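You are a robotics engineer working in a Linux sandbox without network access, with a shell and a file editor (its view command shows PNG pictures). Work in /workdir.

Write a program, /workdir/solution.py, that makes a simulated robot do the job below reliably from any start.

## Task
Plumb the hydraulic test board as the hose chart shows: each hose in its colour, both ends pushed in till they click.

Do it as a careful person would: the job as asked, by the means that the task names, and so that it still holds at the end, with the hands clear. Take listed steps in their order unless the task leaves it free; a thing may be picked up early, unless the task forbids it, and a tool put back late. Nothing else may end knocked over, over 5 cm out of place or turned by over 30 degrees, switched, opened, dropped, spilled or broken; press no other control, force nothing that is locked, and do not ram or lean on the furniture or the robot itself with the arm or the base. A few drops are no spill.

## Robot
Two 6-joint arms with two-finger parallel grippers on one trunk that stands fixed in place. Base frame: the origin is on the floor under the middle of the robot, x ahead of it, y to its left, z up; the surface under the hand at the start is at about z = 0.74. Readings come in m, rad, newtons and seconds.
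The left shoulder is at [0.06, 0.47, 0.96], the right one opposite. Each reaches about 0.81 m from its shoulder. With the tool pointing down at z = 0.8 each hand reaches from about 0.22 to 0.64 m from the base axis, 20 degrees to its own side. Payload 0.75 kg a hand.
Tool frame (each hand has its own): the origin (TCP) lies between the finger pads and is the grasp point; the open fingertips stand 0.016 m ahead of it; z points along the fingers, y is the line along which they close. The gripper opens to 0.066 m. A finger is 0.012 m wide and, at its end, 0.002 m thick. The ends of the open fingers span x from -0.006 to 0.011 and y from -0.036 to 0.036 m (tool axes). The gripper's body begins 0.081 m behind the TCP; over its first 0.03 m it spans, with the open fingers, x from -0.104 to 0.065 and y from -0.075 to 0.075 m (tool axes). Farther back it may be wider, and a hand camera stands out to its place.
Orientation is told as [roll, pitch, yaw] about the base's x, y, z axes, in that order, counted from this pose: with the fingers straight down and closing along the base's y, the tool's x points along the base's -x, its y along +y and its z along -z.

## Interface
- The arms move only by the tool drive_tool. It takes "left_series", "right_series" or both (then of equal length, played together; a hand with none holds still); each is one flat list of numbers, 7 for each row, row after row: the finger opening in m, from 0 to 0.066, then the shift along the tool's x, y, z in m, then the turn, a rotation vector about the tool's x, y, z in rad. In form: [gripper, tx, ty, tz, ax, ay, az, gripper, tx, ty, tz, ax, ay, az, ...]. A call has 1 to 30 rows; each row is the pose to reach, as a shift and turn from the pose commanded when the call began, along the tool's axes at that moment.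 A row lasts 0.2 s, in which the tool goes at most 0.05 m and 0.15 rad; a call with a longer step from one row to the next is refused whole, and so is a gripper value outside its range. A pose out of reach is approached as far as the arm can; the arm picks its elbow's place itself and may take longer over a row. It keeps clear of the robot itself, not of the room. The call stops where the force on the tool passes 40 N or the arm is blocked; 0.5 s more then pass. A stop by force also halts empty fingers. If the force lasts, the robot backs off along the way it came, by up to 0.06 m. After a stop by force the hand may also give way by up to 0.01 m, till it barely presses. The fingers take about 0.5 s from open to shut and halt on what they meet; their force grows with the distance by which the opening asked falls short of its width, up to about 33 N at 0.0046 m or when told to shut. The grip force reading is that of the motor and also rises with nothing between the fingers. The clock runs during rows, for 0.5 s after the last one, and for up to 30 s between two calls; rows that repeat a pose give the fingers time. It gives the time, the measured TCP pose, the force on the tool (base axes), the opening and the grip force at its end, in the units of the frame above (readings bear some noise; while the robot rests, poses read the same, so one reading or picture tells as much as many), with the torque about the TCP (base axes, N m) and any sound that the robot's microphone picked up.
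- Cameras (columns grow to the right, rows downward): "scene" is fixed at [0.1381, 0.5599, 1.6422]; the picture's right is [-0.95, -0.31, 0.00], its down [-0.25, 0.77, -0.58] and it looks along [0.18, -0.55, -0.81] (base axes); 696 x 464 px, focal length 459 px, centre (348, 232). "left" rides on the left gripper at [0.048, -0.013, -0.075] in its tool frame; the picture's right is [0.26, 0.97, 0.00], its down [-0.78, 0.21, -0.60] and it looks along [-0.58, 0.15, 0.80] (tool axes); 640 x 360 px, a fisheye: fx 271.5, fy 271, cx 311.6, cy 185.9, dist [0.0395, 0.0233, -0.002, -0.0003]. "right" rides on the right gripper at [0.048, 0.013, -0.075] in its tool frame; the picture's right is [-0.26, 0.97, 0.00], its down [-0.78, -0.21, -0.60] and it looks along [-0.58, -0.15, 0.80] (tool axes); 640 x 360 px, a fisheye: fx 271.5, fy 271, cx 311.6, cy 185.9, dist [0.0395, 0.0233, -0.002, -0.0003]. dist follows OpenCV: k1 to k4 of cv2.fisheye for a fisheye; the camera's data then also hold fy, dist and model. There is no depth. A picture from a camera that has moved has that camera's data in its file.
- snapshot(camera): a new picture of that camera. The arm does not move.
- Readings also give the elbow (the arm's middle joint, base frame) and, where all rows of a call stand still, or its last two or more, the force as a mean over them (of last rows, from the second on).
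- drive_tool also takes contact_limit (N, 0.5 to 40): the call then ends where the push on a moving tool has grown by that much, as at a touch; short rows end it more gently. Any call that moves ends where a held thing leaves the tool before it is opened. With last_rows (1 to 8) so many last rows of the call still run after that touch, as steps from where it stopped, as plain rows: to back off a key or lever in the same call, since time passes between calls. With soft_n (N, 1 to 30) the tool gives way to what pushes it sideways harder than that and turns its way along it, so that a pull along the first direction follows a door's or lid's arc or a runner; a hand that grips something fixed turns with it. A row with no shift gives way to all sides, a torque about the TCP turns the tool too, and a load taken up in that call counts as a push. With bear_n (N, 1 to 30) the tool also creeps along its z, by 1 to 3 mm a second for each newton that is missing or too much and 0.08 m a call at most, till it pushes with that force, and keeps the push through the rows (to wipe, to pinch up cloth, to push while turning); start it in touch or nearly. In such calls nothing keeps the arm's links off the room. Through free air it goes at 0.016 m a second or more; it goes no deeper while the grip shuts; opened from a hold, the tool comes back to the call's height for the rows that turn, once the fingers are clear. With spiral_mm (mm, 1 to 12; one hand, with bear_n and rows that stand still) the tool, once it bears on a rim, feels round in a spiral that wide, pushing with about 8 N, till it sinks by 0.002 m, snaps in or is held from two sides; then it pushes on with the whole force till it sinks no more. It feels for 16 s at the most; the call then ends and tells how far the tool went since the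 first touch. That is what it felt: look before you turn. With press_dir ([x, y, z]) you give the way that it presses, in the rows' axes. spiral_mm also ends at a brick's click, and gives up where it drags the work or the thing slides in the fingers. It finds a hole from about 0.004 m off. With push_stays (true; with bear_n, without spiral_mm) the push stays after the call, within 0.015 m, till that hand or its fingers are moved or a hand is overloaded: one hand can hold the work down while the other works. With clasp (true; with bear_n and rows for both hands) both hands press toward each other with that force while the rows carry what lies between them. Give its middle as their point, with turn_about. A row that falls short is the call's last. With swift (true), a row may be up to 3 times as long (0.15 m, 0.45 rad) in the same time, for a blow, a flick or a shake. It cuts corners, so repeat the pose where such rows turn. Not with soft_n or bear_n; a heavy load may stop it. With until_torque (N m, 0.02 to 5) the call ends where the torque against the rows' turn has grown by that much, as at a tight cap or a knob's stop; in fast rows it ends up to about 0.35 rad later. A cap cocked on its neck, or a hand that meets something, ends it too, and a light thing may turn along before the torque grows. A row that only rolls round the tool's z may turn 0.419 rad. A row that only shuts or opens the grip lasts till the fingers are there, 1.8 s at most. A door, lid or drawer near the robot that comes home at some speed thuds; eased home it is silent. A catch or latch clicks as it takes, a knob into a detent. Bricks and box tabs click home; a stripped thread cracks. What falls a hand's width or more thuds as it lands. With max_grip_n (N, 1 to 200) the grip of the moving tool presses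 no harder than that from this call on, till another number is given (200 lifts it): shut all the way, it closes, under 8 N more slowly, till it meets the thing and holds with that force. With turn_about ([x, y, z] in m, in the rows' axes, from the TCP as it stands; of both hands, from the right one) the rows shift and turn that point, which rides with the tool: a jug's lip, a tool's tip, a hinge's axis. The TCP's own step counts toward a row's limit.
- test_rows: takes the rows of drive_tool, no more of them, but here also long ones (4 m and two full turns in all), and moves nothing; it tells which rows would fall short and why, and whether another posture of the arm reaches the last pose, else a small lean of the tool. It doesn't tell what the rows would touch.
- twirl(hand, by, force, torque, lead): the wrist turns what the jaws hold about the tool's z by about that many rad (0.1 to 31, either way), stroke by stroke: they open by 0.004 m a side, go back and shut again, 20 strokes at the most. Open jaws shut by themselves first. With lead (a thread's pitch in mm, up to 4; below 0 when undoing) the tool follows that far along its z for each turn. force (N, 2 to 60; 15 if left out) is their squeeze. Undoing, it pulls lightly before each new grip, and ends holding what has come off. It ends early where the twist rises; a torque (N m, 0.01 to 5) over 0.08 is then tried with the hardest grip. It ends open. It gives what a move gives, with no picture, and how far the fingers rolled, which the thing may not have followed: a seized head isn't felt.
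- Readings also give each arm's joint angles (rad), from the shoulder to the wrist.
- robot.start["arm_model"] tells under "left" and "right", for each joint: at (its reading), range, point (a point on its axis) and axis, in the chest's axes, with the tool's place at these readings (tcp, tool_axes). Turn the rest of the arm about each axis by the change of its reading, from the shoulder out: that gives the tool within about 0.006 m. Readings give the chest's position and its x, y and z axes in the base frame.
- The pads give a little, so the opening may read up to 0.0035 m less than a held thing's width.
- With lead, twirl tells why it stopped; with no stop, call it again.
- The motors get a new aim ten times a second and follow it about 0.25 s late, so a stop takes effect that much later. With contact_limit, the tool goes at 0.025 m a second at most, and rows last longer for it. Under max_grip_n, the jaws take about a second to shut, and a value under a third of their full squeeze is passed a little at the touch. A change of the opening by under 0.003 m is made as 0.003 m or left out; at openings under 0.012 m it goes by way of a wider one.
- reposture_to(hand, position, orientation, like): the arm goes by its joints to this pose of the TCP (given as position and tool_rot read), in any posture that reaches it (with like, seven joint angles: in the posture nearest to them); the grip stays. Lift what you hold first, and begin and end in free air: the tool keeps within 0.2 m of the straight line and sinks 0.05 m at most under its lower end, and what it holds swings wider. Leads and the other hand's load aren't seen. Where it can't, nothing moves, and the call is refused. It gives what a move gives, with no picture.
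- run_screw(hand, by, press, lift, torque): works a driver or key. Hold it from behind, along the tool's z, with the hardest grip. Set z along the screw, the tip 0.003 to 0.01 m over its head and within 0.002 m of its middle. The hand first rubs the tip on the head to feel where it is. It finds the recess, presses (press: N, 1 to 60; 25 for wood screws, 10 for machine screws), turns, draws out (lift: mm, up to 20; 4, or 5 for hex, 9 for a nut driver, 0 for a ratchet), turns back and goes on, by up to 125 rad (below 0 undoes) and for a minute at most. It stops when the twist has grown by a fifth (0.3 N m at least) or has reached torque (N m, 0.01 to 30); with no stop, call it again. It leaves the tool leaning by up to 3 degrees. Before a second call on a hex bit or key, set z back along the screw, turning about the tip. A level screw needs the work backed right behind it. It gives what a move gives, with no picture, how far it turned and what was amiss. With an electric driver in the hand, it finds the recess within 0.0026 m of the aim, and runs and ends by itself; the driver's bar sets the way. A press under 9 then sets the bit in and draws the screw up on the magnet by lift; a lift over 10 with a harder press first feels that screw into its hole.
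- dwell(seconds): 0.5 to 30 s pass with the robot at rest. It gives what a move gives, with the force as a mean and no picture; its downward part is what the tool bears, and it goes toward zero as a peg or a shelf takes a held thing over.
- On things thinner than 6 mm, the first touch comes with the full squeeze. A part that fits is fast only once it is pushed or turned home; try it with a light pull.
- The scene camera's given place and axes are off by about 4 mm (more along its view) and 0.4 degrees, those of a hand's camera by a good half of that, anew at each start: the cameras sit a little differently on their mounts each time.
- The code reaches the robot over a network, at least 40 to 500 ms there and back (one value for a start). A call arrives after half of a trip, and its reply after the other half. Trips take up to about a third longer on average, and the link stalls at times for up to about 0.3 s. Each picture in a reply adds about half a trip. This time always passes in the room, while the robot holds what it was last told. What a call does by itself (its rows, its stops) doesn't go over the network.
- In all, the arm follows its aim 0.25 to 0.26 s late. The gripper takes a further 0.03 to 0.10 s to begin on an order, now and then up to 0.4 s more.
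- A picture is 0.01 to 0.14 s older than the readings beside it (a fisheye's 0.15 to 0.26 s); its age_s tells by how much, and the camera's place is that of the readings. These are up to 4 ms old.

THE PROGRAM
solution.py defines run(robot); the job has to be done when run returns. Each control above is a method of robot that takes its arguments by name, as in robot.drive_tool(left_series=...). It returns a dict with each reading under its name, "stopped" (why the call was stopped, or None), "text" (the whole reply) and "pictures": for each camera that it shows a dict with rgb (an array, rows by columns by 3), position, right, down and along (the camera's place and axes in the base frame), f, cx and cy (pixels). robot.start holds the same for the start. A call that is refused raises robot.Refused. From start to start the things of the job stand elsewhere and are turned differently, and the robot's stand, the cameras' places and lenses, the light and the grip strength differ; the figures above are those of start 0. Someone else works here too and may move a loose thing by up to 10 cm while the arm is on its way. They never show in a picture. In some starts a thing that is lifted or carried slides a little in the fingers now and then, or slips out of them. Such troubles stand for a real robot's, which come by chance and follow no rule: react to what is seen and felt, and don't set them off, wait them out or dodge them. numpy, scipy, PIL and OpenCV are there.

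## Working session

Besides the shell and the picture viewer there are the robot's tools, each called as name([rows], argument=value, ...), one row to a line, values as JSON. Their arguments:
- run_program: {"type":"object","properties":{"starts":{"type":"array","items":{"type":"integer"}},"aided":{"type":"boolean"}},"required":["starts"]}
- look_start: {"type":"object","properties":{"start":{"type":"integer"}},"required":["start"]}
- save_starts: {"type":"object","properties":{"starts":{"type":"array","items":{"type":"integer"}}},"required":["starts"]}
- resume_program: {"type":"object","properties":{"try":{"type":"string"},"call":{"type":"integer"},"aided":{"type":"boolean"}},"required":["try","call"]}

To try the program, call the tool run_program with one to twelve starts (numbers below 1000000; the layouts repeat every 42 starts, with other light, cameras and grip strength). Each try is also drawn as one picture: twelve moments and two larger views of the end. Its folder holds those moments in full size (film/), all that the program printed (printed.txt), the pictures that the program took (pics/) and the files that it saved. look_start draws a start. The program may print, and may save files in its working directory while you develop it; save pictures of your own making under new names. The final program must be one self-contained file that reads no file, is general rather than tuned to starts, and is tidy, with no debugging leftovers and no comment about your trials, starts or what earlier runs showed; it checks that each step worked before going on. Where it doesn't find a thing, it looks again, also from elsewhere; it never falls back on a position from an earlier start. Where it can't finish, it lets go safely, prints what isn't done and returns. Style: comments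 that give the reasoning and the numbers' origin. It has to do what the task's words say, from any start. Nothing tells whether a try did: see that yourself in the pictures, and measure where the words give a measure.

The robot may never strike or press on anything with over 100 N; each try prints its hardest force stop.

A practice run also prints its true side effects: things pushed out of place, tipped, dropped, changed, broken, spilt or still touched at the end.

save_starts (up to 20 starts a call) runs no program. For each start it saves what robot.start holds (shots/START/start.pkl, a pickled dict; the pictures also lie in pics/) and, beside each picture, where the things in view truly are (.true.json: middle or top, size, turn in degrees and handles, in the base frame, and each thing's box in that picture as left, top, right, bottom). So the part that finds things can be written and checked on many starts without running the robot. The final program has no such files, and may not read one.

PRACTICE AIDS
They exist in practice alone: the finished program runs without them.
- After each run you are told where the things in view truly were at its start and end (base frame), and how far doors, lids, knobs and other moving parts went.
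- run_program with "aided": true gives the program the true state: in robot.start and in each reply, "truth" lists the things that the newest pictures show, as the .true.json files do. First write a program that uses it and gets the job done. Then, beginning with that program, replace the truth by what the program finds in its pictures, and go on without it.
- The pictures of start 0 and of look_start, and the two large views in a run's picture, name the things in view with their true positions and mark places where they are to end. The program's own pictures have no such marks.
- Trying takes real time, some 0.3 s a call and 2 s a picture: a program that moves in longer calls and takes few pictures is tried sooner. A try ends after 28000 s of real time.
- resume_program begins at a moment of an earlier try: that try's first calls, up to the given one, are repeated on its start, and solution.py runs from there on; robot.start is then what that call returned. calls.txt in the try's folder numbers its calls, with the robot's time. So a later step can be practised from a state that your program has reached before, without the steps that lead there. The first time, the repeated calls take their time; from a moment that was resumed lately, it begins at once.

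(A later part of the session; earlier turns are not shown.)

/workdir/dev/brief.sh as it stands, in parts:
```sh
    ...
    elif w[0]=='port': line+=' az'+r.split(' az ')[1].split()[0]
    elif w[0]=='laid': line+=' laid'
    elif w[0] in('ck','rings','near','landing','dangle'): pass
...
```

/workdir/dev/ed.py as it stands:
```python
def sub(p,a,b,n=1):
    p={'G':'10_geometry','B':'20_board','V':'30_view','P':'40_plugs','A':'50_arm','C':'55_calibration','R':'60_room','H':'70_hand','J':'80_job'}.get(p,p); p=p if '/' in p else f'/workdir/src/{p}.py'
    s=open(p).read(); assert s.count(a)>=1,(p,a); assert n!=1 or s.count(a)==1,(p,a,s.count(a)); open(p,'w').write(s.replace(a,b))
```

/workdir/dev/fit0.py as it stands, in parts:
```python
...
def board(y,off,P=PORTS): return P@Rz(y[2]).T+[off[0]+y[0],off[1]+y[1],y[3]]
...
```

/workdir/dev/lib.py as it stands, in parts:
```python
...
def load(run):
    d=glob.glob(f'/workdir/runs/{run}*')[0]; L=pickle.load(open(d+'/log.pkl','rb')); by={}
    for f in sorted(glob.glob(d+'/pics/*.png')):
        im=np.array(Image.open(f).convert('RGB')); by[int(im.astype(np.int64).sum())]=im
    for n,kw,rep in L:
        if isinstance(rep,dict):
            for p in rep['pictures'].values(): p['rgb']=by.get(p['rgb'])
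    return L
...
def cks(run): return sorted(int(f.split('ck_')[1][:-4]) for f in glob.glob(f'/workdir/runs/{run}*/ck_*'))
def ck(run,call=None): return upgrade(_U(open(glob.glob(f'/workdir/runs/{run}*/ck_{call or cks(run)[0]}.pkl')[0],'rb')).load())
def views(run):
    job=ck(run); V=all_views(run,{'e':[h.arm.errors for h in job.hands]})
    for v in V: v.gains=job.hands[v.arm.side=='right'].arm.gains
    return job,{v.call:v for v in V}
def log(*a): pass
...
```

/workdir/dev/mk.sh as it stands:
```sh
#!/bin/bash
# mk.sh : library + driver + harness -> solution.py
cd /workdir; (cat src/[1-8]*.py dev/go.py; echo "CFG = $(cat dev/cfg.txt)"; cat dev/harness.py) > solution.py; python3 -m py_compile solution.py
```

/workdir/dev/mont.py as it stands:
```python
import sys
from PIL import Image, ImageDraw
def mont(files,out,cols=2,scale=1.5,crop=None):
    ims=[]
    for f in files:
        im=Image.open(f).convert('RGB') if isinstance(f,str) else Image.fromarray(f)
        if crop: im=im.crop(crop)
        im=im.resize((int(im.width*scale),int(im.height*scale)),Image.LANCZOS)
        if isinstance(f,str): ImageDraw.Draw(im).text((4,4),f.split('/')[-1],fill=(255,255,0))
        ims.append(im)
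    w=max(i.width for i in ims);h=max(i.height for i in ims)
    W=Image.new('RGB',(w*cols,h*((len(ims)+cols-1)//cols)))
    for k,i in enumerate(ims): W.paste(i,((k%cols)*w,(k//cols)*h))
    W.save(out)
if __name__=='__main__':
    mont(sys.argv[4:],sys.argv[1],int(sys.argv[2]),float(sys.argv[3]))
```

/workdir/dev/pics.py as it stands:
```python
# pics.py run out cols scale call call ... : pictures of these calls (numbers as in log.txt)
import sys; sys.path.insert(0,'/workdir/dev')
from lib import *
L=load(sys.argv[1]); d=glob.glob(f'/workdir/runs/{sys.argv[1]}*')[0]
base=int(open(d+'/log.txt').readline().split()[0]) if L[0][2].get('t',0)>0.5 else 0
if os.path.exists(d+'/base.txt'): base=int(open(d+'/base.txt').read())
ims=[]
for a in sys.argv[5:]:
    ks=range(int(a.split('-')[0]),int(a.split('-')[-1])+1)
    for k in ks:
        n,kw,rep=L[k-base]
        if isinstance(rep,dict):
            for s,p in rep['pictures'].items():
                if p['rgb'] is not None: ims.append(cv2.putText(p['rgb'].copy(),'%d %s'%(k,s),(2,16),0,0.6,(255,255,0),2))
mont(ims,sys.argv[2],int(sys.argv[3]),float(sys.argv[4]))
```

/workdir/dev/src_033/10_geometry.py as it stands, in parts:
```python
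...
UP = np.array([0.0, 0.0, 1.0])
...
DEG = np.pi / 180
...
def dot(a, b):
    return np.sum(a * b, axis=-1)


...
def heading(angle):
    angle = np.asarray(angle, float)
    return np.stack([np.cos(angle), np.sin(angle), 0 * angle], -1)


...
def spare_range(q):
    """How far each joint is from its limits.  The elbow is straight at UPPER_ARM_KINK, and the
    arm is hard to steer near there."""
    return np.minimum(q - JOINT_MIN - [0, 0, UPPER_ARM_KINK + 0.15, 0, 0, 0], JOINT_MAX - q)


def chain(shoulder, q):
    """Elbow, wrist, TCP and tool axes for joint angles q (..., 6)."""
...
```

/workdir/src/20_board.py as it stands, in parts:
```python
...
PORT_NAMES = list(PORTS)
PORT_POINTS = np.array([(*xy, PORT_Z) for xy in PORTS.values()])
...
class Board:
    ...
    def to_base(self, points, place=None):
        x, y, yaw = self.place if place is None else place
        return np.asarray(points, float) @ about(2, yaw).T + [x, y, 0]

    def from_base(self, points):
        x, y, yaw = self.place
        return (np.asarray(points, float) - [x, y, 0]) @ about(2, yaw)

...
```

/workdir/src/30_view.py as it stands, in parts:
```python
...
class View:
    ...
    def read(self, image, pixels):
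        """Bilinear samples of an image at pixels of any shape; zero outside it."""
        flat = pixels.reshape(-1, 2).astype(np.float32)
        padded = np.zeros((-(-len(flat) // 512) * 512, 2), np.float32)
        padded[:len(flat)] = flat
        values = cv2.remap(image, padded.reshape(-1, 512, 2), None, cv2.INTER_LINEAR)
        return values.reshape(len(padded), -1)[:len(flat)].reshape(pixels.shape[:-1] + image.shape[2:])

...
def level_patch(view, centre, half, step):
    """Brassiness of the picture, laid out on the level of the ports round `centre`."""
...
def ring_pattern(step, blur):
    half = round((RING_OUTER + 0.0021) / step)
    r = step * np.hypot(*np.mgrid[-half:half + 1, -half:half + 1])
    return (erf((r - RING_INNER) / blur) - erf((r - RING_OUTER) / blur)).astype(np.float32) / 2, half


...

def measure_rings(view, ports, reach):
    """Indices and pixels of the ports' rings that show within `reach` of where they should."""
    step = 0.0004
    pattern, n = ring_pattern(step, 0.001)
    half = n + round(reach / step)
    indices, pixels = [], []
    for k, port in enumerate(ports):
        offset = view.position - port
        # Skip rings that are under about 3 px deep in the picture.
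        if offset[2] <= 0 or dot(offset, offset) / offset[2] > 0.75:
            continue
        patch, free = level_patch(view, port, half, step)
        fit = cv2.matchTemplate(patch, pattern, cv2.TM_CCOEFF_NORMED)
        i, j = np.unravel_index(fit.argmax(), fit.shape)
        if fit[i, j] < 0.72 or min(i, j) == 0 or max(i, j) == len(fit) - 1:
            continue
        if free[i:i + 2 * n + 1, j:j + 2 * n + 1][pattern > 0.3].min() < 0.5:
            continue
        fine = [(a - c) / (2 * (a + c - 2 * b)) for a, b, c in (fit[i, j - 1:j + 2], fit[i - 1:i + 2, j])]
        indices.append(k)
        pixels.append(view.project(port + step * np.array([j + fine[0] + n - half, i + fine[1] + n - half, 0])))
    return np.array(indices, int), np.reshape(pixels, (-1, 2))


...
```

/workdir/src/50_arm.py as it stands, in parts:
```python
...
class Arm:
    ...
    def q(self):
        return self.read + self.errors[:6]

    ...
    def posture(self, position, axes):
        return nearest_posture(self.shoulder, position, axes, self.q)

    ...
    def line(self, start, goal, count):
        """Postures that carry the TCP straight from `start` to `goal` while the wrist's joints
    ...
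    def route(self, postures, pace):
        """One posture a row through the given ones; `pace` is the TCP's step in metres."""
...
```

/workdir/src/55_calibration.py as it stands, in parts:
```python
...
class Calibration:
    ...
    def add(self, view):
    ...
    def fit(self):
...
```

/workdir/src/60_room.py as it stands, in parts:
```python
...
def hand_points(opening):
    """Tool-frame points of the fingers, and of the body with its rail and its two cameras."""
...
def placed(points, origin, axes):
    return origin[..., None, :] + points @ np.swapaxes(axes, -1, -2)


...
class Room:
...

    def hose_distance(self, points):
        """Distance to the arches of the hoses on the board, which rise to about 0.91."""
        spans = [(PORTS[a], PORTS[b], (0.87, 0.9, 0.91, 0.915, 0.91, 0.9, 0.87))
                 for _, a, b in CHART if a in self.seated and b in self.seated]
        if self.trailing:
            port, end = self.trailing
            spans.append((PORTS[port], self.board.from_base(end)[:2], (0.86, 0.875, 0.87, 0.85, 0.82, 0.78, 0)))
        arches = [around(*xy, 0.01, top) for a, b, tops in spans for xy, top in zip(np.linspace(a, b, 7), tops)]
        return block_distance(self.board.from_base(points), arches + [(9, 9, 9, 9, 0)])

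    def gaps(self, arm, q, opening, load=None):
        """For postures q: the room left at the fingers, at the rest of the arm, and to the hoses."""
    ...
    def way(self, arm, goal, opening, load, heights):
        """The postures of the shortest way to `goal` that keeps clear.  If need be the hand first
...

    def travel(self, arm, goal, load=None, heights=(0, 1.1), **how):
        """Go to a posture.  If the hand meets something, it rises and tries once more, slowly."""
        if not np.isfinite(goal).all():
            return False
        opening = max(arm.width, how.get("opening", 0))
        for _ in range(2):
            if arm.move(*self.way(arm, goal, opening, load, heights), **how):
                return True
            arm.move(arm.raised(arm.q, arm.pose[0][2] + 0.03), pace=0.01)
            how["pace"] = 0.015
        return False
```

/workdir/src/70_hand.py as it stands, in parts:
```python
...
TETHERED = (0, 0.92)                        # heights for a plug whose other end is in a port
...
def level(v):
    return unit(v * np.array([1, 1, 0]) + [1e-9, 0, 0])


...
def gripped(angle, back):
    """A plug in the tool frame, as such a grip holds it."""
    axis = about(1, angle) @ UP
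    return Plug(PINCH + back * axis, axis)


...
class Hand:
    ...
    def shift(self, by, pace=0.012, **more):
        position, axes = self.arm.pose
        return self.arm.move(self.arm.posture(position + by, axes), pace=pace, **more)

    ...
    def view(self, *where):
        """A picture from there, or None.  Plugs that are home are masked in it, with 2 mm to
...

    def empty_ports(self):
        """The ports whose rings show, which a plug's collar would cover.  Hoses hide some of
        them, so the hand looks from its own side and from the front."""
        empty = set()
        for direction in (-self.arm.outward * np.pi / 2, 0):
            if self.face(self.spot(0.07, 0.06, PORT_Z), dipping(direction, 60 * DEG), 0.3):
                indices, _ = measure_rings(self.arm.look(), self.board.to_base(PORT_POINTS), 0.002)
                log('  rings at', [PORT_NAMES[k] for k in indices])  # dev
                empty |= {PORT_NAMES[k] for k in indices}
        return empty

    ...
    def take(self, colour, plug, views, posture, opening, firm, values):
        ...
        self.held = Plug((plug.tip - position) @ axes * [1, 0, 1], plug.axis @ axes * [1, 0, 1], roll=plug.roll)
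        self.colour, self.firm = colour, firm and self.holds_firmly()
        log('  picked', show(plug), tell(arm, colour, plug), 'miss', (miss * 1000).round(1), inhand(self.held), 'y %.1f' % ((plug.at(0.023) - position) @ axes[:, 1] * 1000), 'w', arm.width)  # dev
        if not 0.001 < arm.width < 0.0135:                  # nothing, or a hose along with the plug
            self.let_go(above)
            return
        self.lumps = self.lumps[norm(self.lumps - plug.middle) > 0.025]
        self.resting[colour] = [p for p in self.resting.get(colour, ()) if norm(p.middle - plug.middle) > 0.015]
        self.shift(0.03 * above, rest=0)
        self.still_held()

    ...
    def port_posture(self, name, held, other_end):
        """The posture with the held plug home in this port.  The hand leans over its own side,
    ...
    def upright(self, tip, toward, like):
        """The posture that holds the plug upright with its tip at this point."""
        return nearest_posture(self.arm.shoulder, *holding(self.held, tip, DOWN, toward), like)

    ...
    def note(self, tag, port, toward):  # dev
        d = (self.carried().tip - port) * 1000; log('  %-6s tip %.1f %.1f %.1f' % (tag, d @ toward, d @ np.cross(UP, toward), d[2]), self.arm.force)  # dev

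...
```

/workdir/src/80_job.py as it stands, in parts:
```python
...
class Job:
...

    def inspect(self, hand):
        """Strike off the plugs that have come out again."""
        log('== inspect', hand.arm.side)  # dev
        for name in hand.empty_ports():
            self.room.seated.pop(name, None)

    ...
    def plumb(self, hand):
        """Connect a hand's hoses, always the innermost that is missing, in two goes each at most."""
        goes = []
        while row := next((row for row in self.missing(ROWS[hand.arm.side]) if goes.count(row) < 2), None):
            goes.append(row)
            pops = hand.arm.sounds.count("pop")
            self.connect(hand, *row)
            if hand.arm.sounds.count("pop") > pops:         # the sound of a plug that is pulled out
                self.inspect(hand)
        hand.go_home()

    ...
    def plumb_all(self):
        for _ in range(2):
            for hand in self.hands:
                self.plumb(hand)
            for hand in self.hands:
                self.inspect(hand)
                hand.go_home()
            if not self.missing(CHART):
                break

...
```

View /workdir/v/a.png

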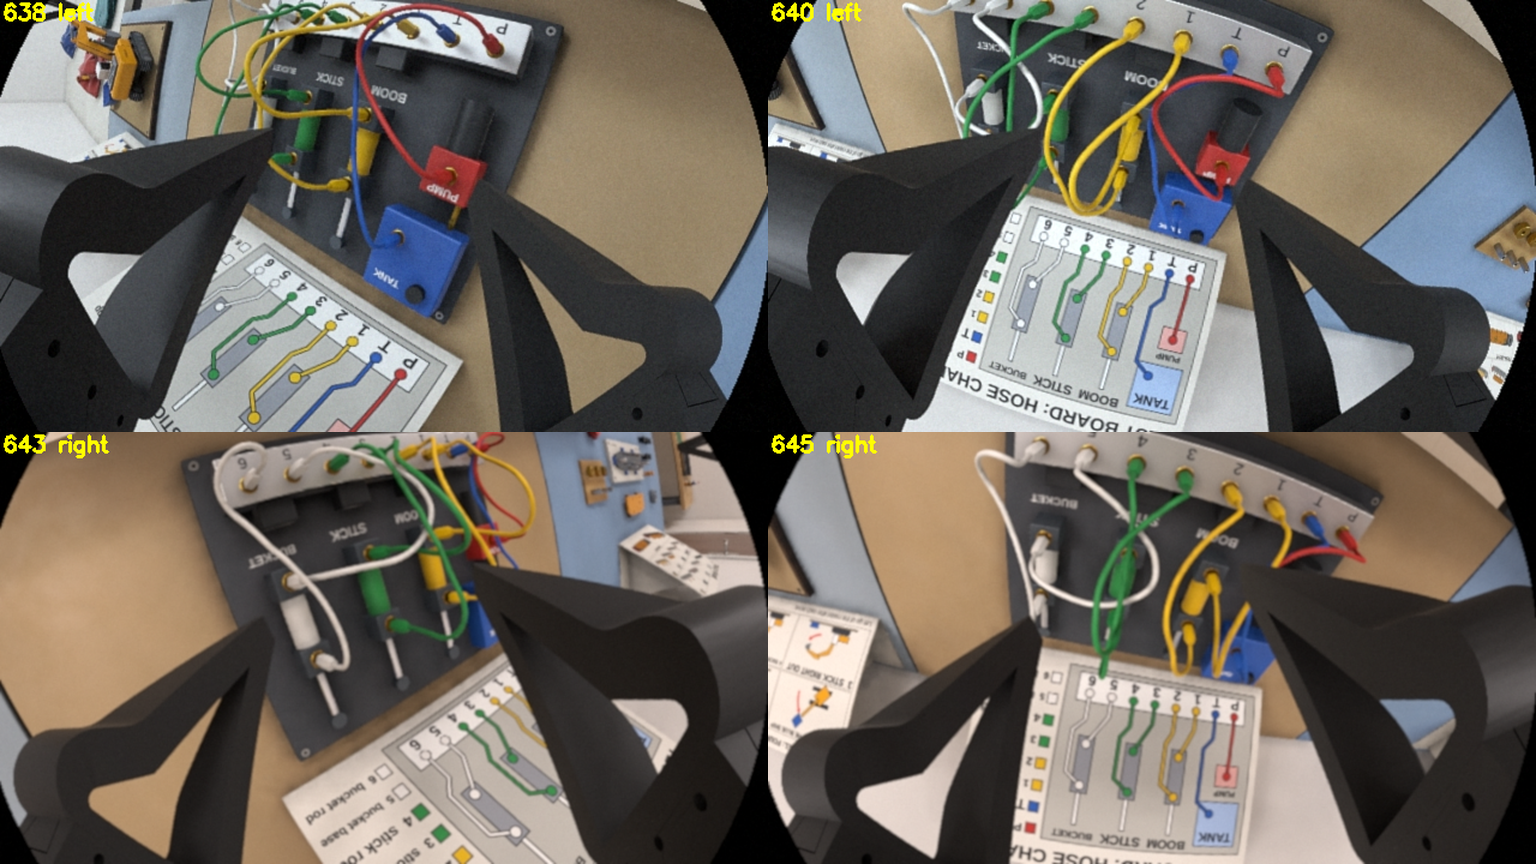

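View /workdir/v/b.png

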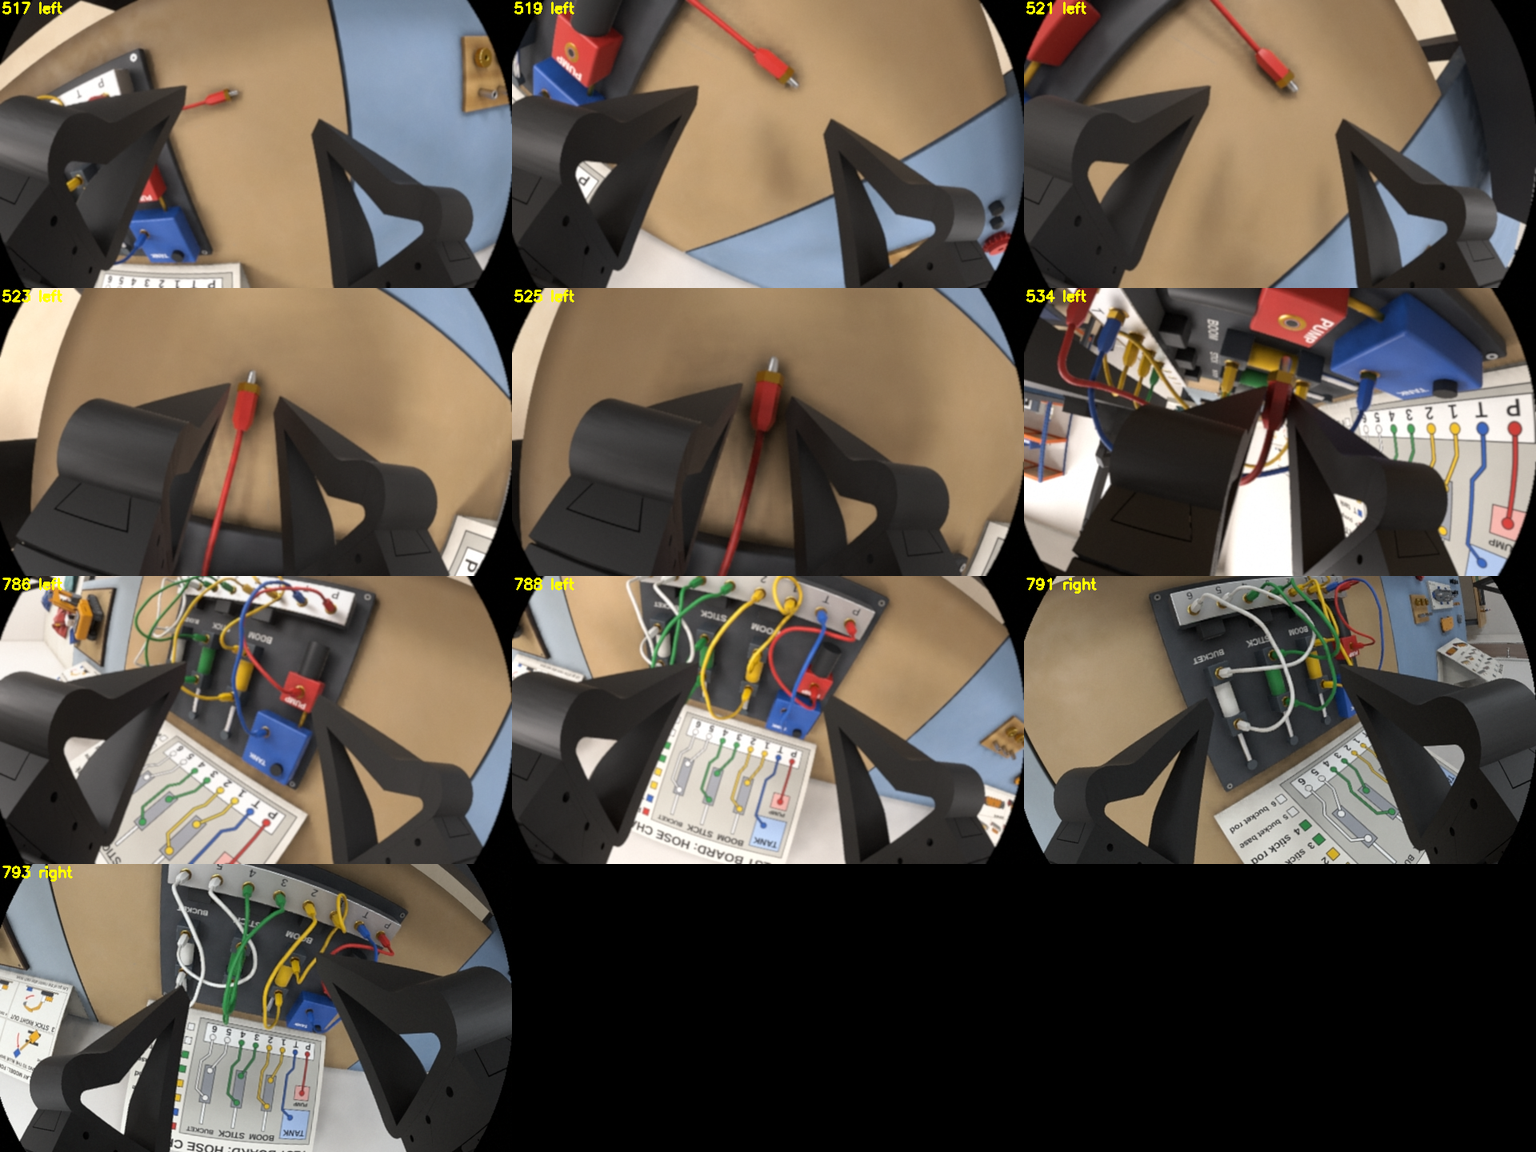

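```bash
cd /workdir/dev; cat > n5.py <<'P'
from lib import *
L=pickle.load(open('/workdir/runs/040_start19/log.pkl','rb'))
job=ck('040_start19',513); h=job.hands[0]; a=h.arm; B=job.board
for k in range(521,535):
    n,kw,rep=L[k]
    if 'left_position' in rep:
        a.note(rep); p,R=a.pose
        rail=B.from_base(placed(np.array([(-0.099,0,-0.095),(-0.11,0,-0.117),(0,0.075,-0.09),(0,-0.075,-0.09),(0.06,0,-0.08)]),p,R))
        print(k,n,B.from_base(p).round(3),a.q.round(2),rep['left_ft_force'],rep['left_torque'],'\n   rail',rail.round(3).tolist(), 'hoses',job.room.gaps(a,a.q,0.024)[2].round(3))
        if rep['stopped']: print(rep['text'][-900:])
    for t in rep.get('truth',[]) if rep.get('pictures') else []:
        if t['name'].startswith('blue hose'): print('    ',k,t['name'],B.from_base(t['centre']).round(3),t.get('size'))
P
python3 n5.py; ls /workdir/runs/040_start19/film
```

```text
     521 blue hose [0.088 0.097 0.85 ] None
     521 blue hose end [-0.003  0.098  0.789] [0.012, 0.014, 0.036]
     521 blue hose end [0.176 0.11  0.789] [0.012, 0.014, 0.036]
522 drive_tool [0.036 0.238 0.782] [-0.93  0.75  1.51  0.33  1.41  0.45] [-4.3, 6.2, 2.9] [-0.31, -0.01, 0.03] 
   rail [[0.044, 0.103, 0.803], [0.045, 0.081, 0.815], [0.114, 0.191, 0.856], [-0.036, 0.182, 0.855], [0.036, 0.242, 0.882]] hoses -0.008
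     523 blue hose [0.088 0.097 0.85 ] None
     523 blue hose end [-0.003  0.097  0.789] [0.012, 0.014, 0.036]
     523 blue hose end [0.176 0.11  0.789] [0.012, 0.014, 0.036]
524 drive_tool [0.036 0.238 0.757] [-0.93  0.8   1.51  0.33  1.35  0.43] [0.4, -2.8, 4.4] [0.23, 0.23, 0.15] 
   rail [[0.043, 0.103, 0.78], [0.044, 0.081, 0.792], [0.113, 0.191, 0.831], [-0.037, 0.183, 0.831], [0.035, 0.242, 0.857]] hoses -0.009
     525 blue hose [0.088 0.097 0.85 ] None
     525 blue hose end [-0.003  0.097  0.789] [0.012, 0.014, 0.036]
     525 blue hose end [0.176 0.11  0.789] [0.012, 0.014, 0.036]
526 drive_tool [0.035 0.237 0.756] [-0.93  0.8   1.51  0.33  1.35  0.43] [0.7, -0.4, 0.9] [0.36, 0.03, 0.0] 
   rail [[0.043, 0.102, 0.78], [0.045, 0.081, 0.792], [0.113, 0.192, 0.831], [-0.037, 0.183, 0.831], [0.035, 0.242, 0.856]] hoses -0.009
527 drive_tool [0.035 0.237 0.784] [-0.93  0.74  1.52  0.32  1.4   0.45] [8.5, -10.8, -8.0] [-0.24, -0.19, -0.17] 
   rail [[0.043, 0.102, 0.808], [0.044, 0.081, 0.82], [0.113, 0.191, 0.859], [-0.037, 0.183, 0.859], [0.035, 0.242, 0.884]] hoses -0.009
528 drive_tool [0.062 0.229 0.782] [-0.96  0.5   1.96  0.77  0.72 -0.06] [-3.8, 6.1, -1.0] [-0.13, -0.02, -0.14] 
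   rail [[0.032, 0.114, 0.852], [0.023, 0.1, 0.87], [0.09, 0.215, 0.895], [-0.044, 0.21, 0.829], [0.021, 0.273, 0.862]] hoses -0.009
-1.534]
left_ft_force: [-3.8, 6.1, -1.0]
left_torque: [-0.13, -0.02, -0.14]
left_gripper_width: 0.012
left_grip_force: 31.8
left_joint angles: [0.976, 0.515, 0.0, 1.951, -0.831, 0.759, 0.028]
left_elbow: [0.1721, 0.3049, 1.1919]
right_position: [0.3309, -0.4211, 0.9796]
right_tool_rot: [-0.026, -0.023, 0.062]
right_ft_force: [-0.8, 0.1, -1.1]
right_torque: [0.0, 0.01, 0.03]
right_gripper_width: 0.066
right_grip_force: 0.0
right_joint angles: [0.199, -0.248, 0.0, 2.11, -0.03, 1.262, 0.147]
right_elbow: [0.0439, -0.473, 1.2649]
left joints allow a turn about the tool's z of: [2.967, -2.967]
chest position: [-0.0002, -0.0001, 0.9601]
chest axes: [[1.0, 0.0, 0.0], [0.0, 1.0, 0.0], [0.0, 0.0, 1.0]]
stops so far: 1, the hardest at 40 N
stopped in row 10 (left hand): the force on the tool passed its limit at 40 N (the readings are from after the stop); the commanded pose is now the measured one
529 drive_tool [0.065 0.224 0.819] [-0.96  0.42  1.94  0.7   0.79  0.02] [0.2, 1.1, -8.5] [-0.26, -0.06, -0.23] 
   rail [[0.035, 0.11, 0.89], [0.026, 0.096, 0.908], [0.092, 0.212, 0.933], [-0.041, 0.205, 0.865], [0.023, 0.269, 0.898]] hoses -0.005
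530 drive_tool [0.089 0.179 0.846] [-0.83  0.31  2.11  1.15  0.12 -0.47] [7.6, -9.6, -6.0] [0.16, -0.02, 0.26] 
   rail [[0.041, 0.126, 0.963], [0.029, 0.125, 0.985], [0.109, 0.229, 0.95], [-0.021, 0.197, 0.882], [0.049, 0.263, 0.882]] hoses 0.009
531 reposture_to [0.096 0.166 0.846] [-0.7   0.35  2.1   1.37 -0.23 -0.7 ] [-6.0, 5.3, 5.6] [0.25, -0.12, 0.11] 
   rail [[0.06, 0.146, 0.977], [0.052, 0.151, 1.0], [0.133, 0.236, 0.933], [-0.007, 0.203, 0.89], [0.067, 0.26, 0.866]] hoses 0.015
532 drive_tool [0.109 0.141 0.858] [-0.56  0.48  1.9   1.7  -0.69 -1.05] [-9.7, 4.6, 2.0] [0.04, -0.12, 0.21] 
   rail [[0.108, 0.156, 0.994], [0.107, 0.166, 1.017], [0.177, 0.219, 0.913], [0.028, 0.205, 0.913], [0.099, 0.241, 0.86]] hoses 0.014
533 drive_tool [0.11  0.14  0.835] [-0.56  0.54  1.89  1.61 -0.69 -0.95] [2.3, -1.2, 4.0] [-0.03, 0.09, -0.27] 
   rail [[0.108, 0.155, 0.971], [0.107, 0.166, 0.993], [0.177, 0.218, 0.889], [0.028, 0.204, 0.889], [0.1, 0.239, 0.835]] hoses 0.012
     534 blue hose [0.077 0.098 0.853] None
     534 blue hose end [-0.003  0.098  0.791] [0.012, 0.014, 0.036]
     534 blue hose end [0.175 0.109 0.79 ] [0.012, 0.014, 0.036]
00_0s.png
01_63s.png
02_101s.png
03_173s.png
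04_246s.png
05_388s.png
06_534s.png
07_776s.png
08_906s.png
09_1118s.png
10_1310s.png
11_1537s.png
```

```bash
cd /workdir/dev; cat > n6.py <<'P'
from lib import *
import re
for d in sorted(glob.glob('/workdir/runs/0[34]*')):
    run=d.split('/')[-1]
    if int(run[:3])<int(sys.argv[1]) or not os.path.exists(d+'/log.pkl') or not cks(run): continue
    L=pickle.load(open(d+'/log.pkl','rb')); job=ck(run); room=job.room; room.seated={}; room.trailing=None
    ev={}; tags={}; cur=None
    for l in open(d+'/log.txt'):
        m=re.match(r'(\d+) \d+s\s+(.*)',l)
        if not m: continue
        c,r=int(m.group(1)),m.group(2)
        if r.startswith('== plug'): cur=re.match(r'== plug \w+ (.*) anchor (.*)',r).groups()
        if r.startswith('HEARD snap'): ev[c+3]=cur[0]
        tags[c]=(cur and cur[0],r.split()[0])
    out=[]; tag=None
    for k,(n,kw,rep) in enumerate(L):
        if k in ev: room.seated[ev[k]]=1
        tag=tags.get(k,tag)
        if not isinstance(rep,dict) or 'left_position' not in rep or k==0: continue
        for h in job.hands:
            a=h.arm; q0=a.q; a.note(rep)
            if np.abs(a.q-q0).max()<0.01: continue
            _,_,tcp,ax=chain(a.shoulder,a.q); body=placed(hand_points(0.024)[1],tcp,ax)
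            g=room.hose_distance(body); 
            if g.min()<0.012 and tags.get(k,(0,''))[1] in ('picked','laid','tap','ck'):
                s='%s/%s:%.0f(z%.2f)'%(*tag,g.min()*1000,body[g.argmin(),2])
                if not out or out[-1].split(':')[0]!=s.split(':')[0]: out.append(s)
    print(run,job.board.place[0].round(2),' '.join(out))
P
python3 n6.py 33
cat > n7.py <<'P'
from lib import *
import re
def fits(view,ports,reach=0.002):
    step=0.0004; pattern,n=ring_pattern(step,0.001); half=n+round(reach/step); out={}
    for k,port in enumerate(ports):
        offset=view.position-port
        if offset[2]<=0 or dot(offset,offset)/offset[2]>0.75: continue
        patch,free=level_patch(view,port,half,step); fit=cv2.matchTemplate(patch,pattern,cv2.TM_CCOEFF_NORMED)
        i,j=np.unravel_index(fit.argmax(),fit.shape)
        if min(i,j)==0 or max(i,j)==len(fit)-1 or free[i:i+2*n+1,j:j+2*n+1][pattern>0.3].min()<0.5: continue
        out[PORT_NAMES[k]]=float(fit[i,j])
    return out
S=[];E=[]
for d in sorted(glob.glob('/workdir/runs/0[34]*')):
    run=d.split('/')[-1]
    if int(run[:3])<33 or not os.path.exists(d+'/log.pkl') or not cks(run): continue
    T=open(d+'/log.txt').read()
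    if 'rings at' not in T: continue
    job,V=views(run); seated=set(); cur=None
    for l in T.split('\n'):
        m=re.match(r'(\d+) \d+s\s+(.*)',l)
        if not m: continue
        c,r=int(m.group(1)),m.group(2)
        if r.startswith('== plug'): cur=re.match(r'== plug \w+ (.*) anchor (.*)',r).groups()
        if r.startswith('HEARD snap'): seated.add(cur[0])
        if r.startswith('rings at') and c in V:
            for n,f in fits(V[c],job.board.to_base(PORT_POINTS)).items(): (S if n in seated else E).append((round(f,2),n,run[-7:],c))
print(len(S),sorted(S)[-14:]); print(len(E),[e[0] for e in sorted(E)])
P
python3 n7.py
```

```text
033_start6 0.35 
033_start7 0.34 
034_start10 0.31 
034_start17 0.4 
035_start16 0.35 
035_start8 0.35 
036_start14 0.35 
036_start9 0.3 
487 [(0.67, 'P', 'start15', 743), (0.67, 'bucket base', 'start11', 611), (0.67, 'bucket base', 'start18', 584), (0.68, '6', 'start18', 584), (0.68, 'P', '_start8', 934), (0.68, 'P', '_start8', 1142), (0.69, 'P', 'start11', 606), (0.69, 'P', 'start11', 812), (0.69, 'bucket base', 'start14', 623), (0.7, 'P', 'start14', 618), (0.71, 'P', 'start18', 579), (0.72, 'P', 'start13', 638), (0.82, 'boom rod', 'start11', 440), (0.87, 'boom rod', 'start11', 436)]
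70 [0.21, 0.38, 0.38, 0.4, 0.41, 0.44, 0.52, 0.56, 0.56, 0.57, 0.59, 0.63, 0.64, 0.64, 0.65, 0.65, 0.65, 0.7, 0.72, 0.74, 0.76, 0.77, 0.77, 0.78, 0.78, 0.79, 0.81, 0.82, 0.82, 0.83, 0.83, 0.84, 0.85, 0.85, 0.87, 0.88, 0.88, 0.88, 0.88, 0.89, 0.89, 0.89, 0.89, 0.9, 0.91, 0.92, 0.92, 0.92, 0.92, 0.93, 0.93, 0.93, 0.94, 0.94, 0.94, 0.94, 0.94, 0.94, 0.94, 0.95, 0.95, 0.95, 0.95, 0.95, 0.96, 0.96, 0.97, 0.97, 0.97, 0.97]Traceback (most recent call last):
  File "/workdir/dev/n6.py", line 13, in <module>
    if r.startswith('HEARD snap'): ev[c+3]=cur[0]
                                           ~~~^^^
TypeError: 'NoneType' object is not subscriptable
```

```bash
cd /workdir/dev; sed -i "s/if r.startswith('HEARD snap'): ev/if cur and r.startswith('HEARD snap'): ev/; s/if np.abs(a.q-q0).max()<0.01: continue/if np.abs(a.q-a.home).max()<0.1: continue/; s/ and tags.get(k,(0,''))\[1\] in ('picked','laid','tap','ck'):/ and tag[0]:/" n6.py; python3 n6.py 33
```

```text
033_start6 0.35 P/TROUBLE:11(z0.83) P/above:11(z0.81) P/picked:11(z0.85) bucket base/close:7(z0.82) bucket base/above:7(z0.79) bucket base/picked:7(z0.79) bucket base/port:8(z0.82) bucket rod/close:11(z0.85) bucket rod/above:10(z0.87) bucket rod/picked:11(z0.87) bucket rod/port:12(z0.85)
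033_start7 0.34 boom base/TROUBLE:2(z0.91) P/close:6(z0.85) P/above:6(z0.82) P/picked:5(z0.82) P/landing:4(z0.85) bucket rod/above:5(z0.91) bucket rod/picked:7(z0.90) bucket rod/loose:10(z0.87)
034_start10 0.31 
034_start17 0.4 bucket rod/loose:3(z0.86) bucket rod/close:10(z0.90) bucket rod/above:8(z0.86) bucket rod/picked:8(z0.86) bucket rod/port:10(z0.90)
035_start16 0.35 bucket base/above:-4(z0.87) bucket base/port:-5(z0.85)
035_start8 0.35 6/lookout:-3(z0.90) 6/close:-3(z0.90) 6/TROUBLE:9(z0.92) 6/close:8(z0.91) tank/close:6(z0.90) tank/TROUBLE:-4(z0.89) tank/close:8(z0.91) tank/TROUBLE:-4(z0.89) tank/close:-1(z0.91) 6/lookout:8(z0.92) 6/close:-2(z0.91) 6/TROUBLE:2(z0.91)
036_start14 0.35 boom rod/loose:11(z0.91)
036_start9 0.3 1/TROUBLE:-5(z0.84) tank/close:-6(z0.82) tank/above:-8(z0.80) tank/picked:-8(z0.80) tank/port:-9(z0.82) P/close:8(z0.85) P/above:8(z0.83) P/picked:8(z0.83) P/landing:9(z0.86) pump/close:-6(z0.82) pump/above:-6(z0.80) pump/picked:-5(z0.80) pump/port:-5(z0.82) stick rod/close:10(z0.86) stick rod/above:9(z0.84) stick rod/picked:9(z0.84) stick rod/port:9(z0.86) bucket base/close:-4(z0.85) bucket base/above:-4(z0.82) bucket base/picked:-3(z0.82) bucket base/port:-3(z0.85) bucket rod/close:7(z0.87) bucket rod/above:5(z0.84) bucket rod/picked:5(z0.84) bucket rod/port:4(z0.87)
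037_start11 0.3 
037_start15 0.3 
038_start11 0.3 1/TROUBLE:-9(z0.90) 1/close:-8(z0.90) 1/above:-8(z0.88) 1/picked:-9(z0.88) 1/TROUBLE:-7(z0.90) boom rod/loose:2(z0.89) boom rod/close:-9(z0.88) boom rod/above:-9(z0.84) boom rod/picked:-9(z0.84) boom rod/TROUBLE:-2(z0.85) boom rod/above:-4(z0.82) boom rod/picked:-5(z0.82) boom rod/port:-5(z0.85) tank/close:9(z0.87) tank/above:7(z0.84) tank/picked:7(z0.84) tank/port:7(z0.87) pump/close:-7(z0.82) pump/above:-5(z0.80) pump/picked:-6(z0.80) pump/port:-6(z0.83) bucket base/close:1(z0.83) bucket base/above:1(z0.81) bucket base/picked:1(z0.81) bucket base/port:2(z0.83) bucket rod/close:-4(z0.86) bucket rod/above:-7(z0.84) bucket rod/picked:-6(z0.84) bucket rod/port:-5(z0.87)
038_start15 0.3 tank/loose:1(z0.87) tank/close:4(z0.82) tank/above:3(z0.79) tank/picked:6(z0.79) tank/port:7(z0.82) pump/close:-3(z0.85) pump/above:-4(z0.82) pump/picked:-4(z0.82) pump/TROUBLE:-3(z0.85) stick rod/close:8(z0.86) stick rod/above:6(z0.83) stick rod/picked:6(z0.83) stick rod/port:6(z0.86) bucket base/close:3(z0.82) bucket base/above:2(z0.79) bucket base/picked:2(z0.79) bucket base/port:2(z0.82) bucket rod/close:-9(z0.81) bucket rod/above:-8(z0.83) bucket rod/picked:-9(z0.83) bucket rod/TROUBLE:-8(z0.86)
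039_start11 0.3 boom base/close:8(z0.83) boom base/above:7(z0.81) boom base/picked:11(z0.81) boom base/port:11(z0.83) pump/close:-4(z0.85) pump/above:-4(z0.83) pump/picked:-4(z0.83) pump/port:-6(z0.86) stick rod/above:9(z0.85) stick rod/picked:8(z0.85) bucket base/close:-6(z0.85) bucket base/above:-9(z0.83) bucket base/picked:-9(z0.83) bucket base/port:-5(z0.85) bucket rod/close:-7(z0.86) bucket rod/above:-6(z0.84) bucket rod/picked:-5(z0.84) bucket rod/port:-5(z0.86)
039_start12 0.3 P/close:11(z0.85) P/above:11(z0.83) P/picked:11(z0.83) P/landing:11(z0.86) pump/close:-7(z0.84) pump/above:-6(z0.80) pump/picked:-6(z0.80) pump/port:-6(z0.84) stick rod/close:-4(z0.85) stick rod/above:-4(z0.82) stick rod/picked:-4(z0.82) stick rod/port:-4(z0.85) bucket rod/close:-8(z0.86) bucket rod/above:-6(z0.83) bucket rod/picked:-7(z0.83) bucket rod/port:-7(z0.86)
040_start13 0.3 P/close:8(z0.86) P/above:10(z0.84) P/picked:11(z0.84) P/landing:12(z0.87) pump/close:-7(z0.84) pump/above:-4(z0.81) pump/picked:-4(z0.81) pump/port:-7(z0.85) bucket base/close:-0(z0.83) bucket base/above:-3(z0.80) bucket base/picked:-3(z0.80) bucket base/port:-3(z0.83) pump/loose:-6(z0.89) pump/close:-7(z0.88) pump/above:-5(z0.84) pump/picked:-5(z0.84) pump/port:-8(z0.86)
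040_start18 0.3 boom base/close:9(z0.83) boom base/above:9(z0.81) boom base/picked:9(z0.81) boom base/port:9(z0.84) P/near:12(z0.89) P/close:12(z0.86) P/above:12(z0.84) stick rod/close:1(z0.86) stick rod/above:-1(z0.83) stick rod/picked:-1(z0.83) stick rod/port:-0(z0.86) bucket base/close:-0(z0.86) bucket base/above:0(z0.83) bucket base/picked:1(z0.83) bucket base/port:2(z0.86) bucket rod/close:6(z0.88) bucket rod/above:6(z0.85) bucket rod/picked:6(z0.85) bucket rod/port:5(z0.88)
040_start19 0.3 boom base/loose:8(z0.88) P/near:10(z0.88) pump/close:-5(z0.85) pump/above:-5(z0.83) pump/picked:-6(z0.83) pump/TROUBLE:-6(z0.86) pump/MISS:-5(z0.86) bucket base/close:3(z0.82) bucket base/above:2(z0.80) bucket base/picked:2(z0.80) bucket base/port:1(z0.83) bucket rod/above:12(z0.84) bucket rod/picked:11(z0.84) bucket rod/port:12(z0.86)
040_start51 0.3 P/close:8(z0.85) P/above:9(z0.82) P/picked:9(z0.82) P/landing:10(z0.85) pump/close:0(z0.86) pump/above:-2(z0.83) pump/picked:-2(z0.83) pump/port:-2(z0.86) stick rod/close:4(z0.85) stick rod/above:2(z0.83) stick rod/picked:2(z0.83) stick rod/port:2(z0.85) bucket rod/close:-5(z0.86) bucket rod/above:-7(z0.84) bucket rod/picked:-5(z0.79) bucket rod/NO:-4(z0.81) bucket rod/close:12(z0.82) bucket rod/above:8(z0.79) bucket rod/picked:8(z0.79) bucket rod/port:8(z0.82)
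```

```bash
cd /workdir/dev; python3 m9.py 040 2>&1 | grep -E ' (3|2) B' | cut -c1-200;  python3 pics.py 040_start19 /workdir/v/a.png 4 0.6 187-206; python3 pics.py 040_start51 /workdir/v/b.png 4 0.6 190-211
```

```text
040_start13 3 B [ 0.302 -0.037] az  -90 land [0.036 0.187] err [ 0.009 -0.001  0.007] paz   90 dip  33 s 0.68 dangle [-0.124  0.042] 175 20 
040_start13 2 B [ 0.302 -0.037] az  -85 land [0.041 0.185] err [0.014 0.004 0.005] paz   91 dip  27 s 0.68 dangle [-0.118  0.055] 169 20 
040_start18 3 B [0.304 0.011] az  -80 land [0.037 0.186] err [ 0.013 -0.007  0.01 ] paz   99 dip  36 s 0.67 dangle [-0.123  0.036] 177 20 
040_start18 2 B [0.304 0.011] az  -80 land [0.042 0.184] err [0.02  0.006 0.004] paz  108 dip  28 s 0.65 dangle [-0.111 -0.021] -157 20 
040_start19 3 B [ 0.303 -0.038] az  -85 land [-0.006  0.19 ] err [ 0.042 -0.067  0.012] paz  111 dip   0 s 0.66 dangle [-0.128  0.021] -175 20 LOOSE
```

View /workdir/v/a.png

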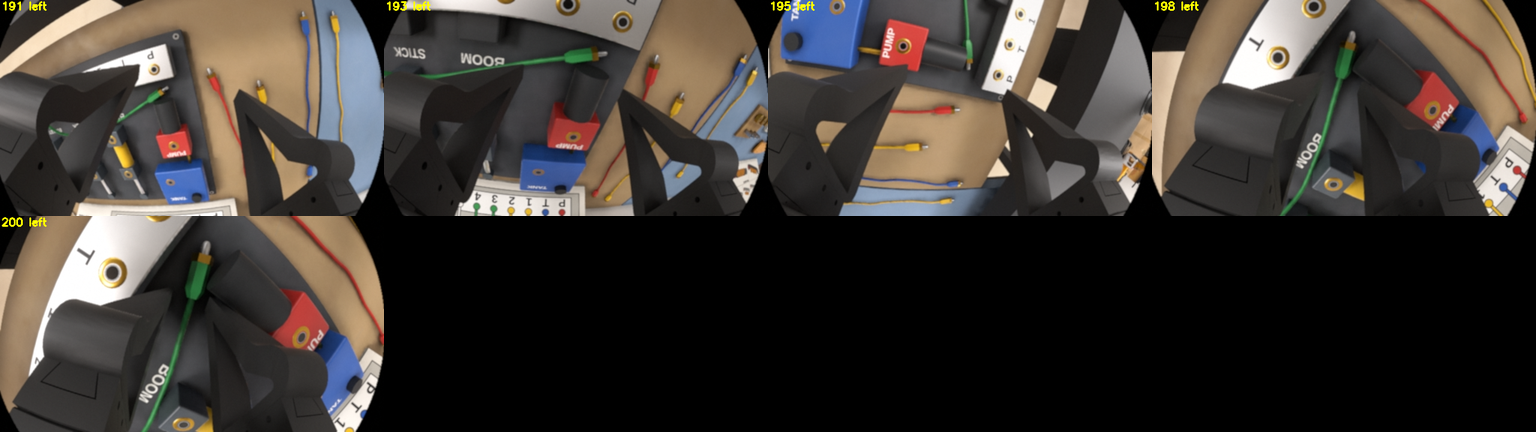

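View /workdir/v/b.png

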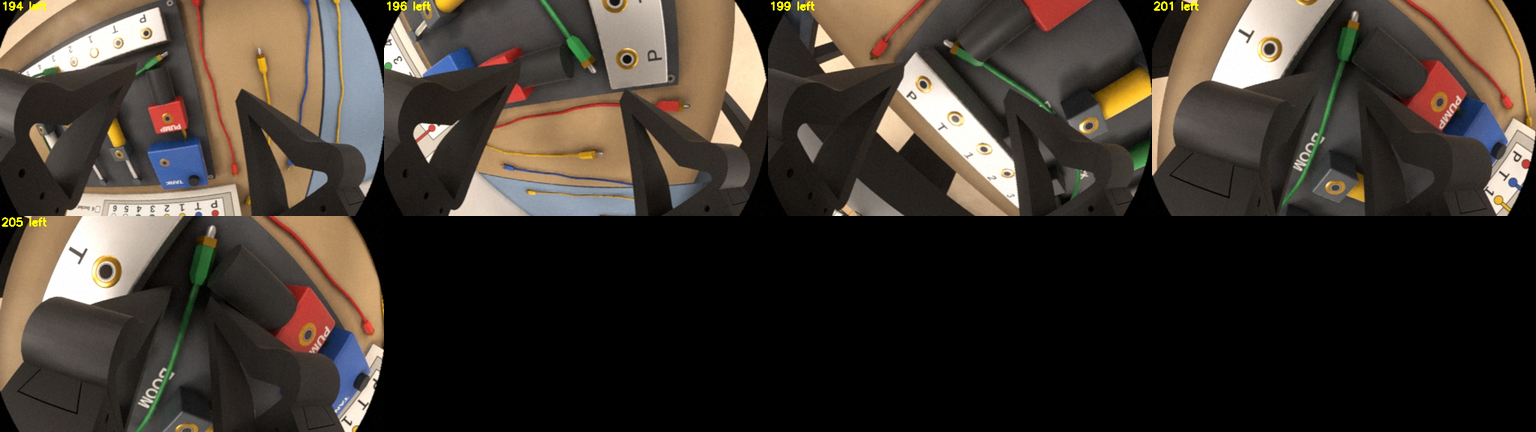

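```bash
cd /workdir/dev; python3 - <<'P'
from ed import sub
# inspection
sub('V','''def measure_rings(view, ports, reach):
    """Indices and pixels of the ports' rings that show within `reach` of where they should."""''','''def measure_rings(view, ports, reach, least=0.72):
    """Indices and pixels of the ports' rings that show within `reach` of where they should, and
    correlate with the pattern by `least`."""''')
sub('V','if fit[i, j] < 0.72 or','if fit[i, j] < least or')
sub('H','''    def empty_ports(self):''','''    def empty_ports(self, least):''')
sub('H','self.board.to_base(PORT_POINTS), 0.002)\n                log','self.board.to_base(PORT_POINTS), 0.002, least)\n                log')
sub('J','''    def inspect(self, hand):
        """Strike off the plugs that have come out again."""''','''    def inspect(self, hand, heard=False):
        """Strike off the plugs that have come out again.  From above, a plug's collar passes for a
        ring by up to 0.73, and a bare ring mostly by over 0.8; so unless a plug was `heard` to
        come out, it takes a clear ring."""''')
sub('J','hand.empty_ports():','hand.empty_ports(0.76 if heard else 0.82):')
sub('J','''is pulled out
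                self.inspect(hand)''','''is pulled out
                self.inspect(hand, heard=True)''')
# arches
sub('R','''    def hose_distance(self, points):
        """Distance to the arches of the hoses on the board, which rise to about 0.91."""''','''    def hose_distance(self, points, half_done=True):
        """Distance to the arches of the hoses on the board, which rise to about 0.91."""''')
sub('R','        if self.trailing:\n','        if self.trailing and half_done:\n')
sub('R','''    def travel(self, arm, goal,''','''    def draw_out(self, arm, goal, opening, load):
        """At a pick beside the board, the hand's rail reaches up to 3 cm under the next arch.  It
        is drawn out sideways before it rises, or it would hook that hose and pull at its plugs."""
        _, _, tcp, axes = chain(arm.shoulder, np.array([arm.q, goal]))
        here, there = self.hose_distance(placed(hand_points(0)[1], tcp, axes), half_done=False).min(-1)
        out = arm.posture(tcp[0] + 0.05 * heading(self.board.place[2] + arm.outward * np.pi / 2), axes[0])
        if here < min(0.015, there - 0.004) and np.all(spare_range(out) > 0.05):
            log('  draw out', here, there, np.min(self.gaps(arm, arm.line(arm.q, out, 5), opening, load)[:2]))  # dev
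            if np.min(self.gaps(arm, arm.line(arm.q, out, 5), opening, load)[:2]) > 0.004:
                arm.move(out, pace=0.012, rest=0)

    def travel(self, arm, goal,''')
sub('R','''        for _ in range(2):
            if arm.move(*self.way(arm, goal, opening, load, heights), **how):
                return True
''','''        self.draw_out(arm, goal, opening, load)
        for _ in range(2):
            if arm.move(*self.way(arm, goal, opening, load, heights), **how):
                return True
            self.draw_out(arm, goal, opening, load)
''')
sub('H','self.shift(0.03 * above, rest=0)','self.shift(0.025 * above, rest=0)')
P
cat > n8.py <<'P'
from lib import *
L=pickle.load(open('/workdir/runs/040_start19/log.pkl','rb'))
job=ck('040_start19',513); h=job.hands[0]; a=h.arm; B=job.board; room=job.room; room.trailing=None
a.note(L[527][2]); h.held=gripped(52.6*DEG,0.0255)
q=h.port_posture('pump',h.held,B.port('P')); toward=level(chain(a.shoulder,q)[3][:,2]); goal=h.upright(B.port('pump')+0.045*UP,toward,q)
def move(out,**k): print('MOVE',out); a.read=out-a.errors[:6]
a.move=move
def log(*x): print(*x)
room.draw_out(a,goal,0.012,h.held)
stops=room.way(a,goal,0.012,h.held,TETHERED); print(len(stops))
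for q in a.route(stops,0.025)[::2]:
    _,_,p,R=chain(a.shoulder,q); print(B.from_base(p).round(3),B.from_base(placed(np.array([(-0.11,0,-0.117)]),p,R)).round(3),np.round(room.gaps(a,q,0.012,h.held),3))
P
python3 n8.py
```

```text
MOVE [-0.8636  0.6431  1.716   0.3653  1.2869  0.4669]
3
[0.035 0.287 0.803] [[0.044 0.131 0.838]] [0.046 0.017 0.023]
[0.035 0.287 0.841] [[0.044 0.131 0.877]] [0.084 0.051 0.023]
[0.038 0.281 0.86 ] [[0.038 0.126 0.902]] [0.103 0.072 0.018]
[0.045 0.269 0.86 ] [[0.026 0.119 0.915]] [0.101 0.08  0.015]
[0.051 0.257 0.86 ] [[0.015 0.116 0.928]] [0.101 0.089 0.028]
[0.057 0.244 0.86 ] [[0.007 0.116 0.942]] [0.098 0.087 0.035]
[0.063 0.232 0.86 ] [[0.003 0.119 0.957]] [0.094 0.088 0.043]
[0.069 0.22  0.86 ] [[0.002 0.125 0.971]] [0.088 0.089 0.052]
[0.075 0.208 0.86 ] [[0.007 0.132 0.984]] [0.079 0.093 0.062]
[0.081 0.196 0.86 ] [[0.016 0.141 0.996]] [0.069 0.095 0.072]
[0.087 0.183 0.86 ] [[0.029 0.149 1.006]] [0.057 0.098 0.059]
[0.094 0.171 0.86 ] [[0.047 0.158 1.013]] [0.049 0.101 0.045]
[0.1   0.159 0.86 ] [[0.069 0.164 1.017]] [0.046 0.1   0.032]
[0.106 0.147 0.86 ] [[0.093 0.167 1.019]] [0.046 0.101 0.02 ]
[0.109 0.141 0.859] [[0.106 0.167 1.017]] [0.045 0.102 0.013]
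```

```bash
cd /workdir; echo "{'limit':2600}" > dev/cfg.txt; sed -i "s/elif w\[0\]=='laid': line+=' laid'/elif w[0]=='laid': line+=' laid'\n    elif w[0]=='draw': line+=' OUT' if float(w[-1])>0.004 else ' noOUT'/" dev/brief.sh; bash dev/mk.sh; rm -rf dev/src_041; cp -r src dev/src_041
```

```text
(no output)
```

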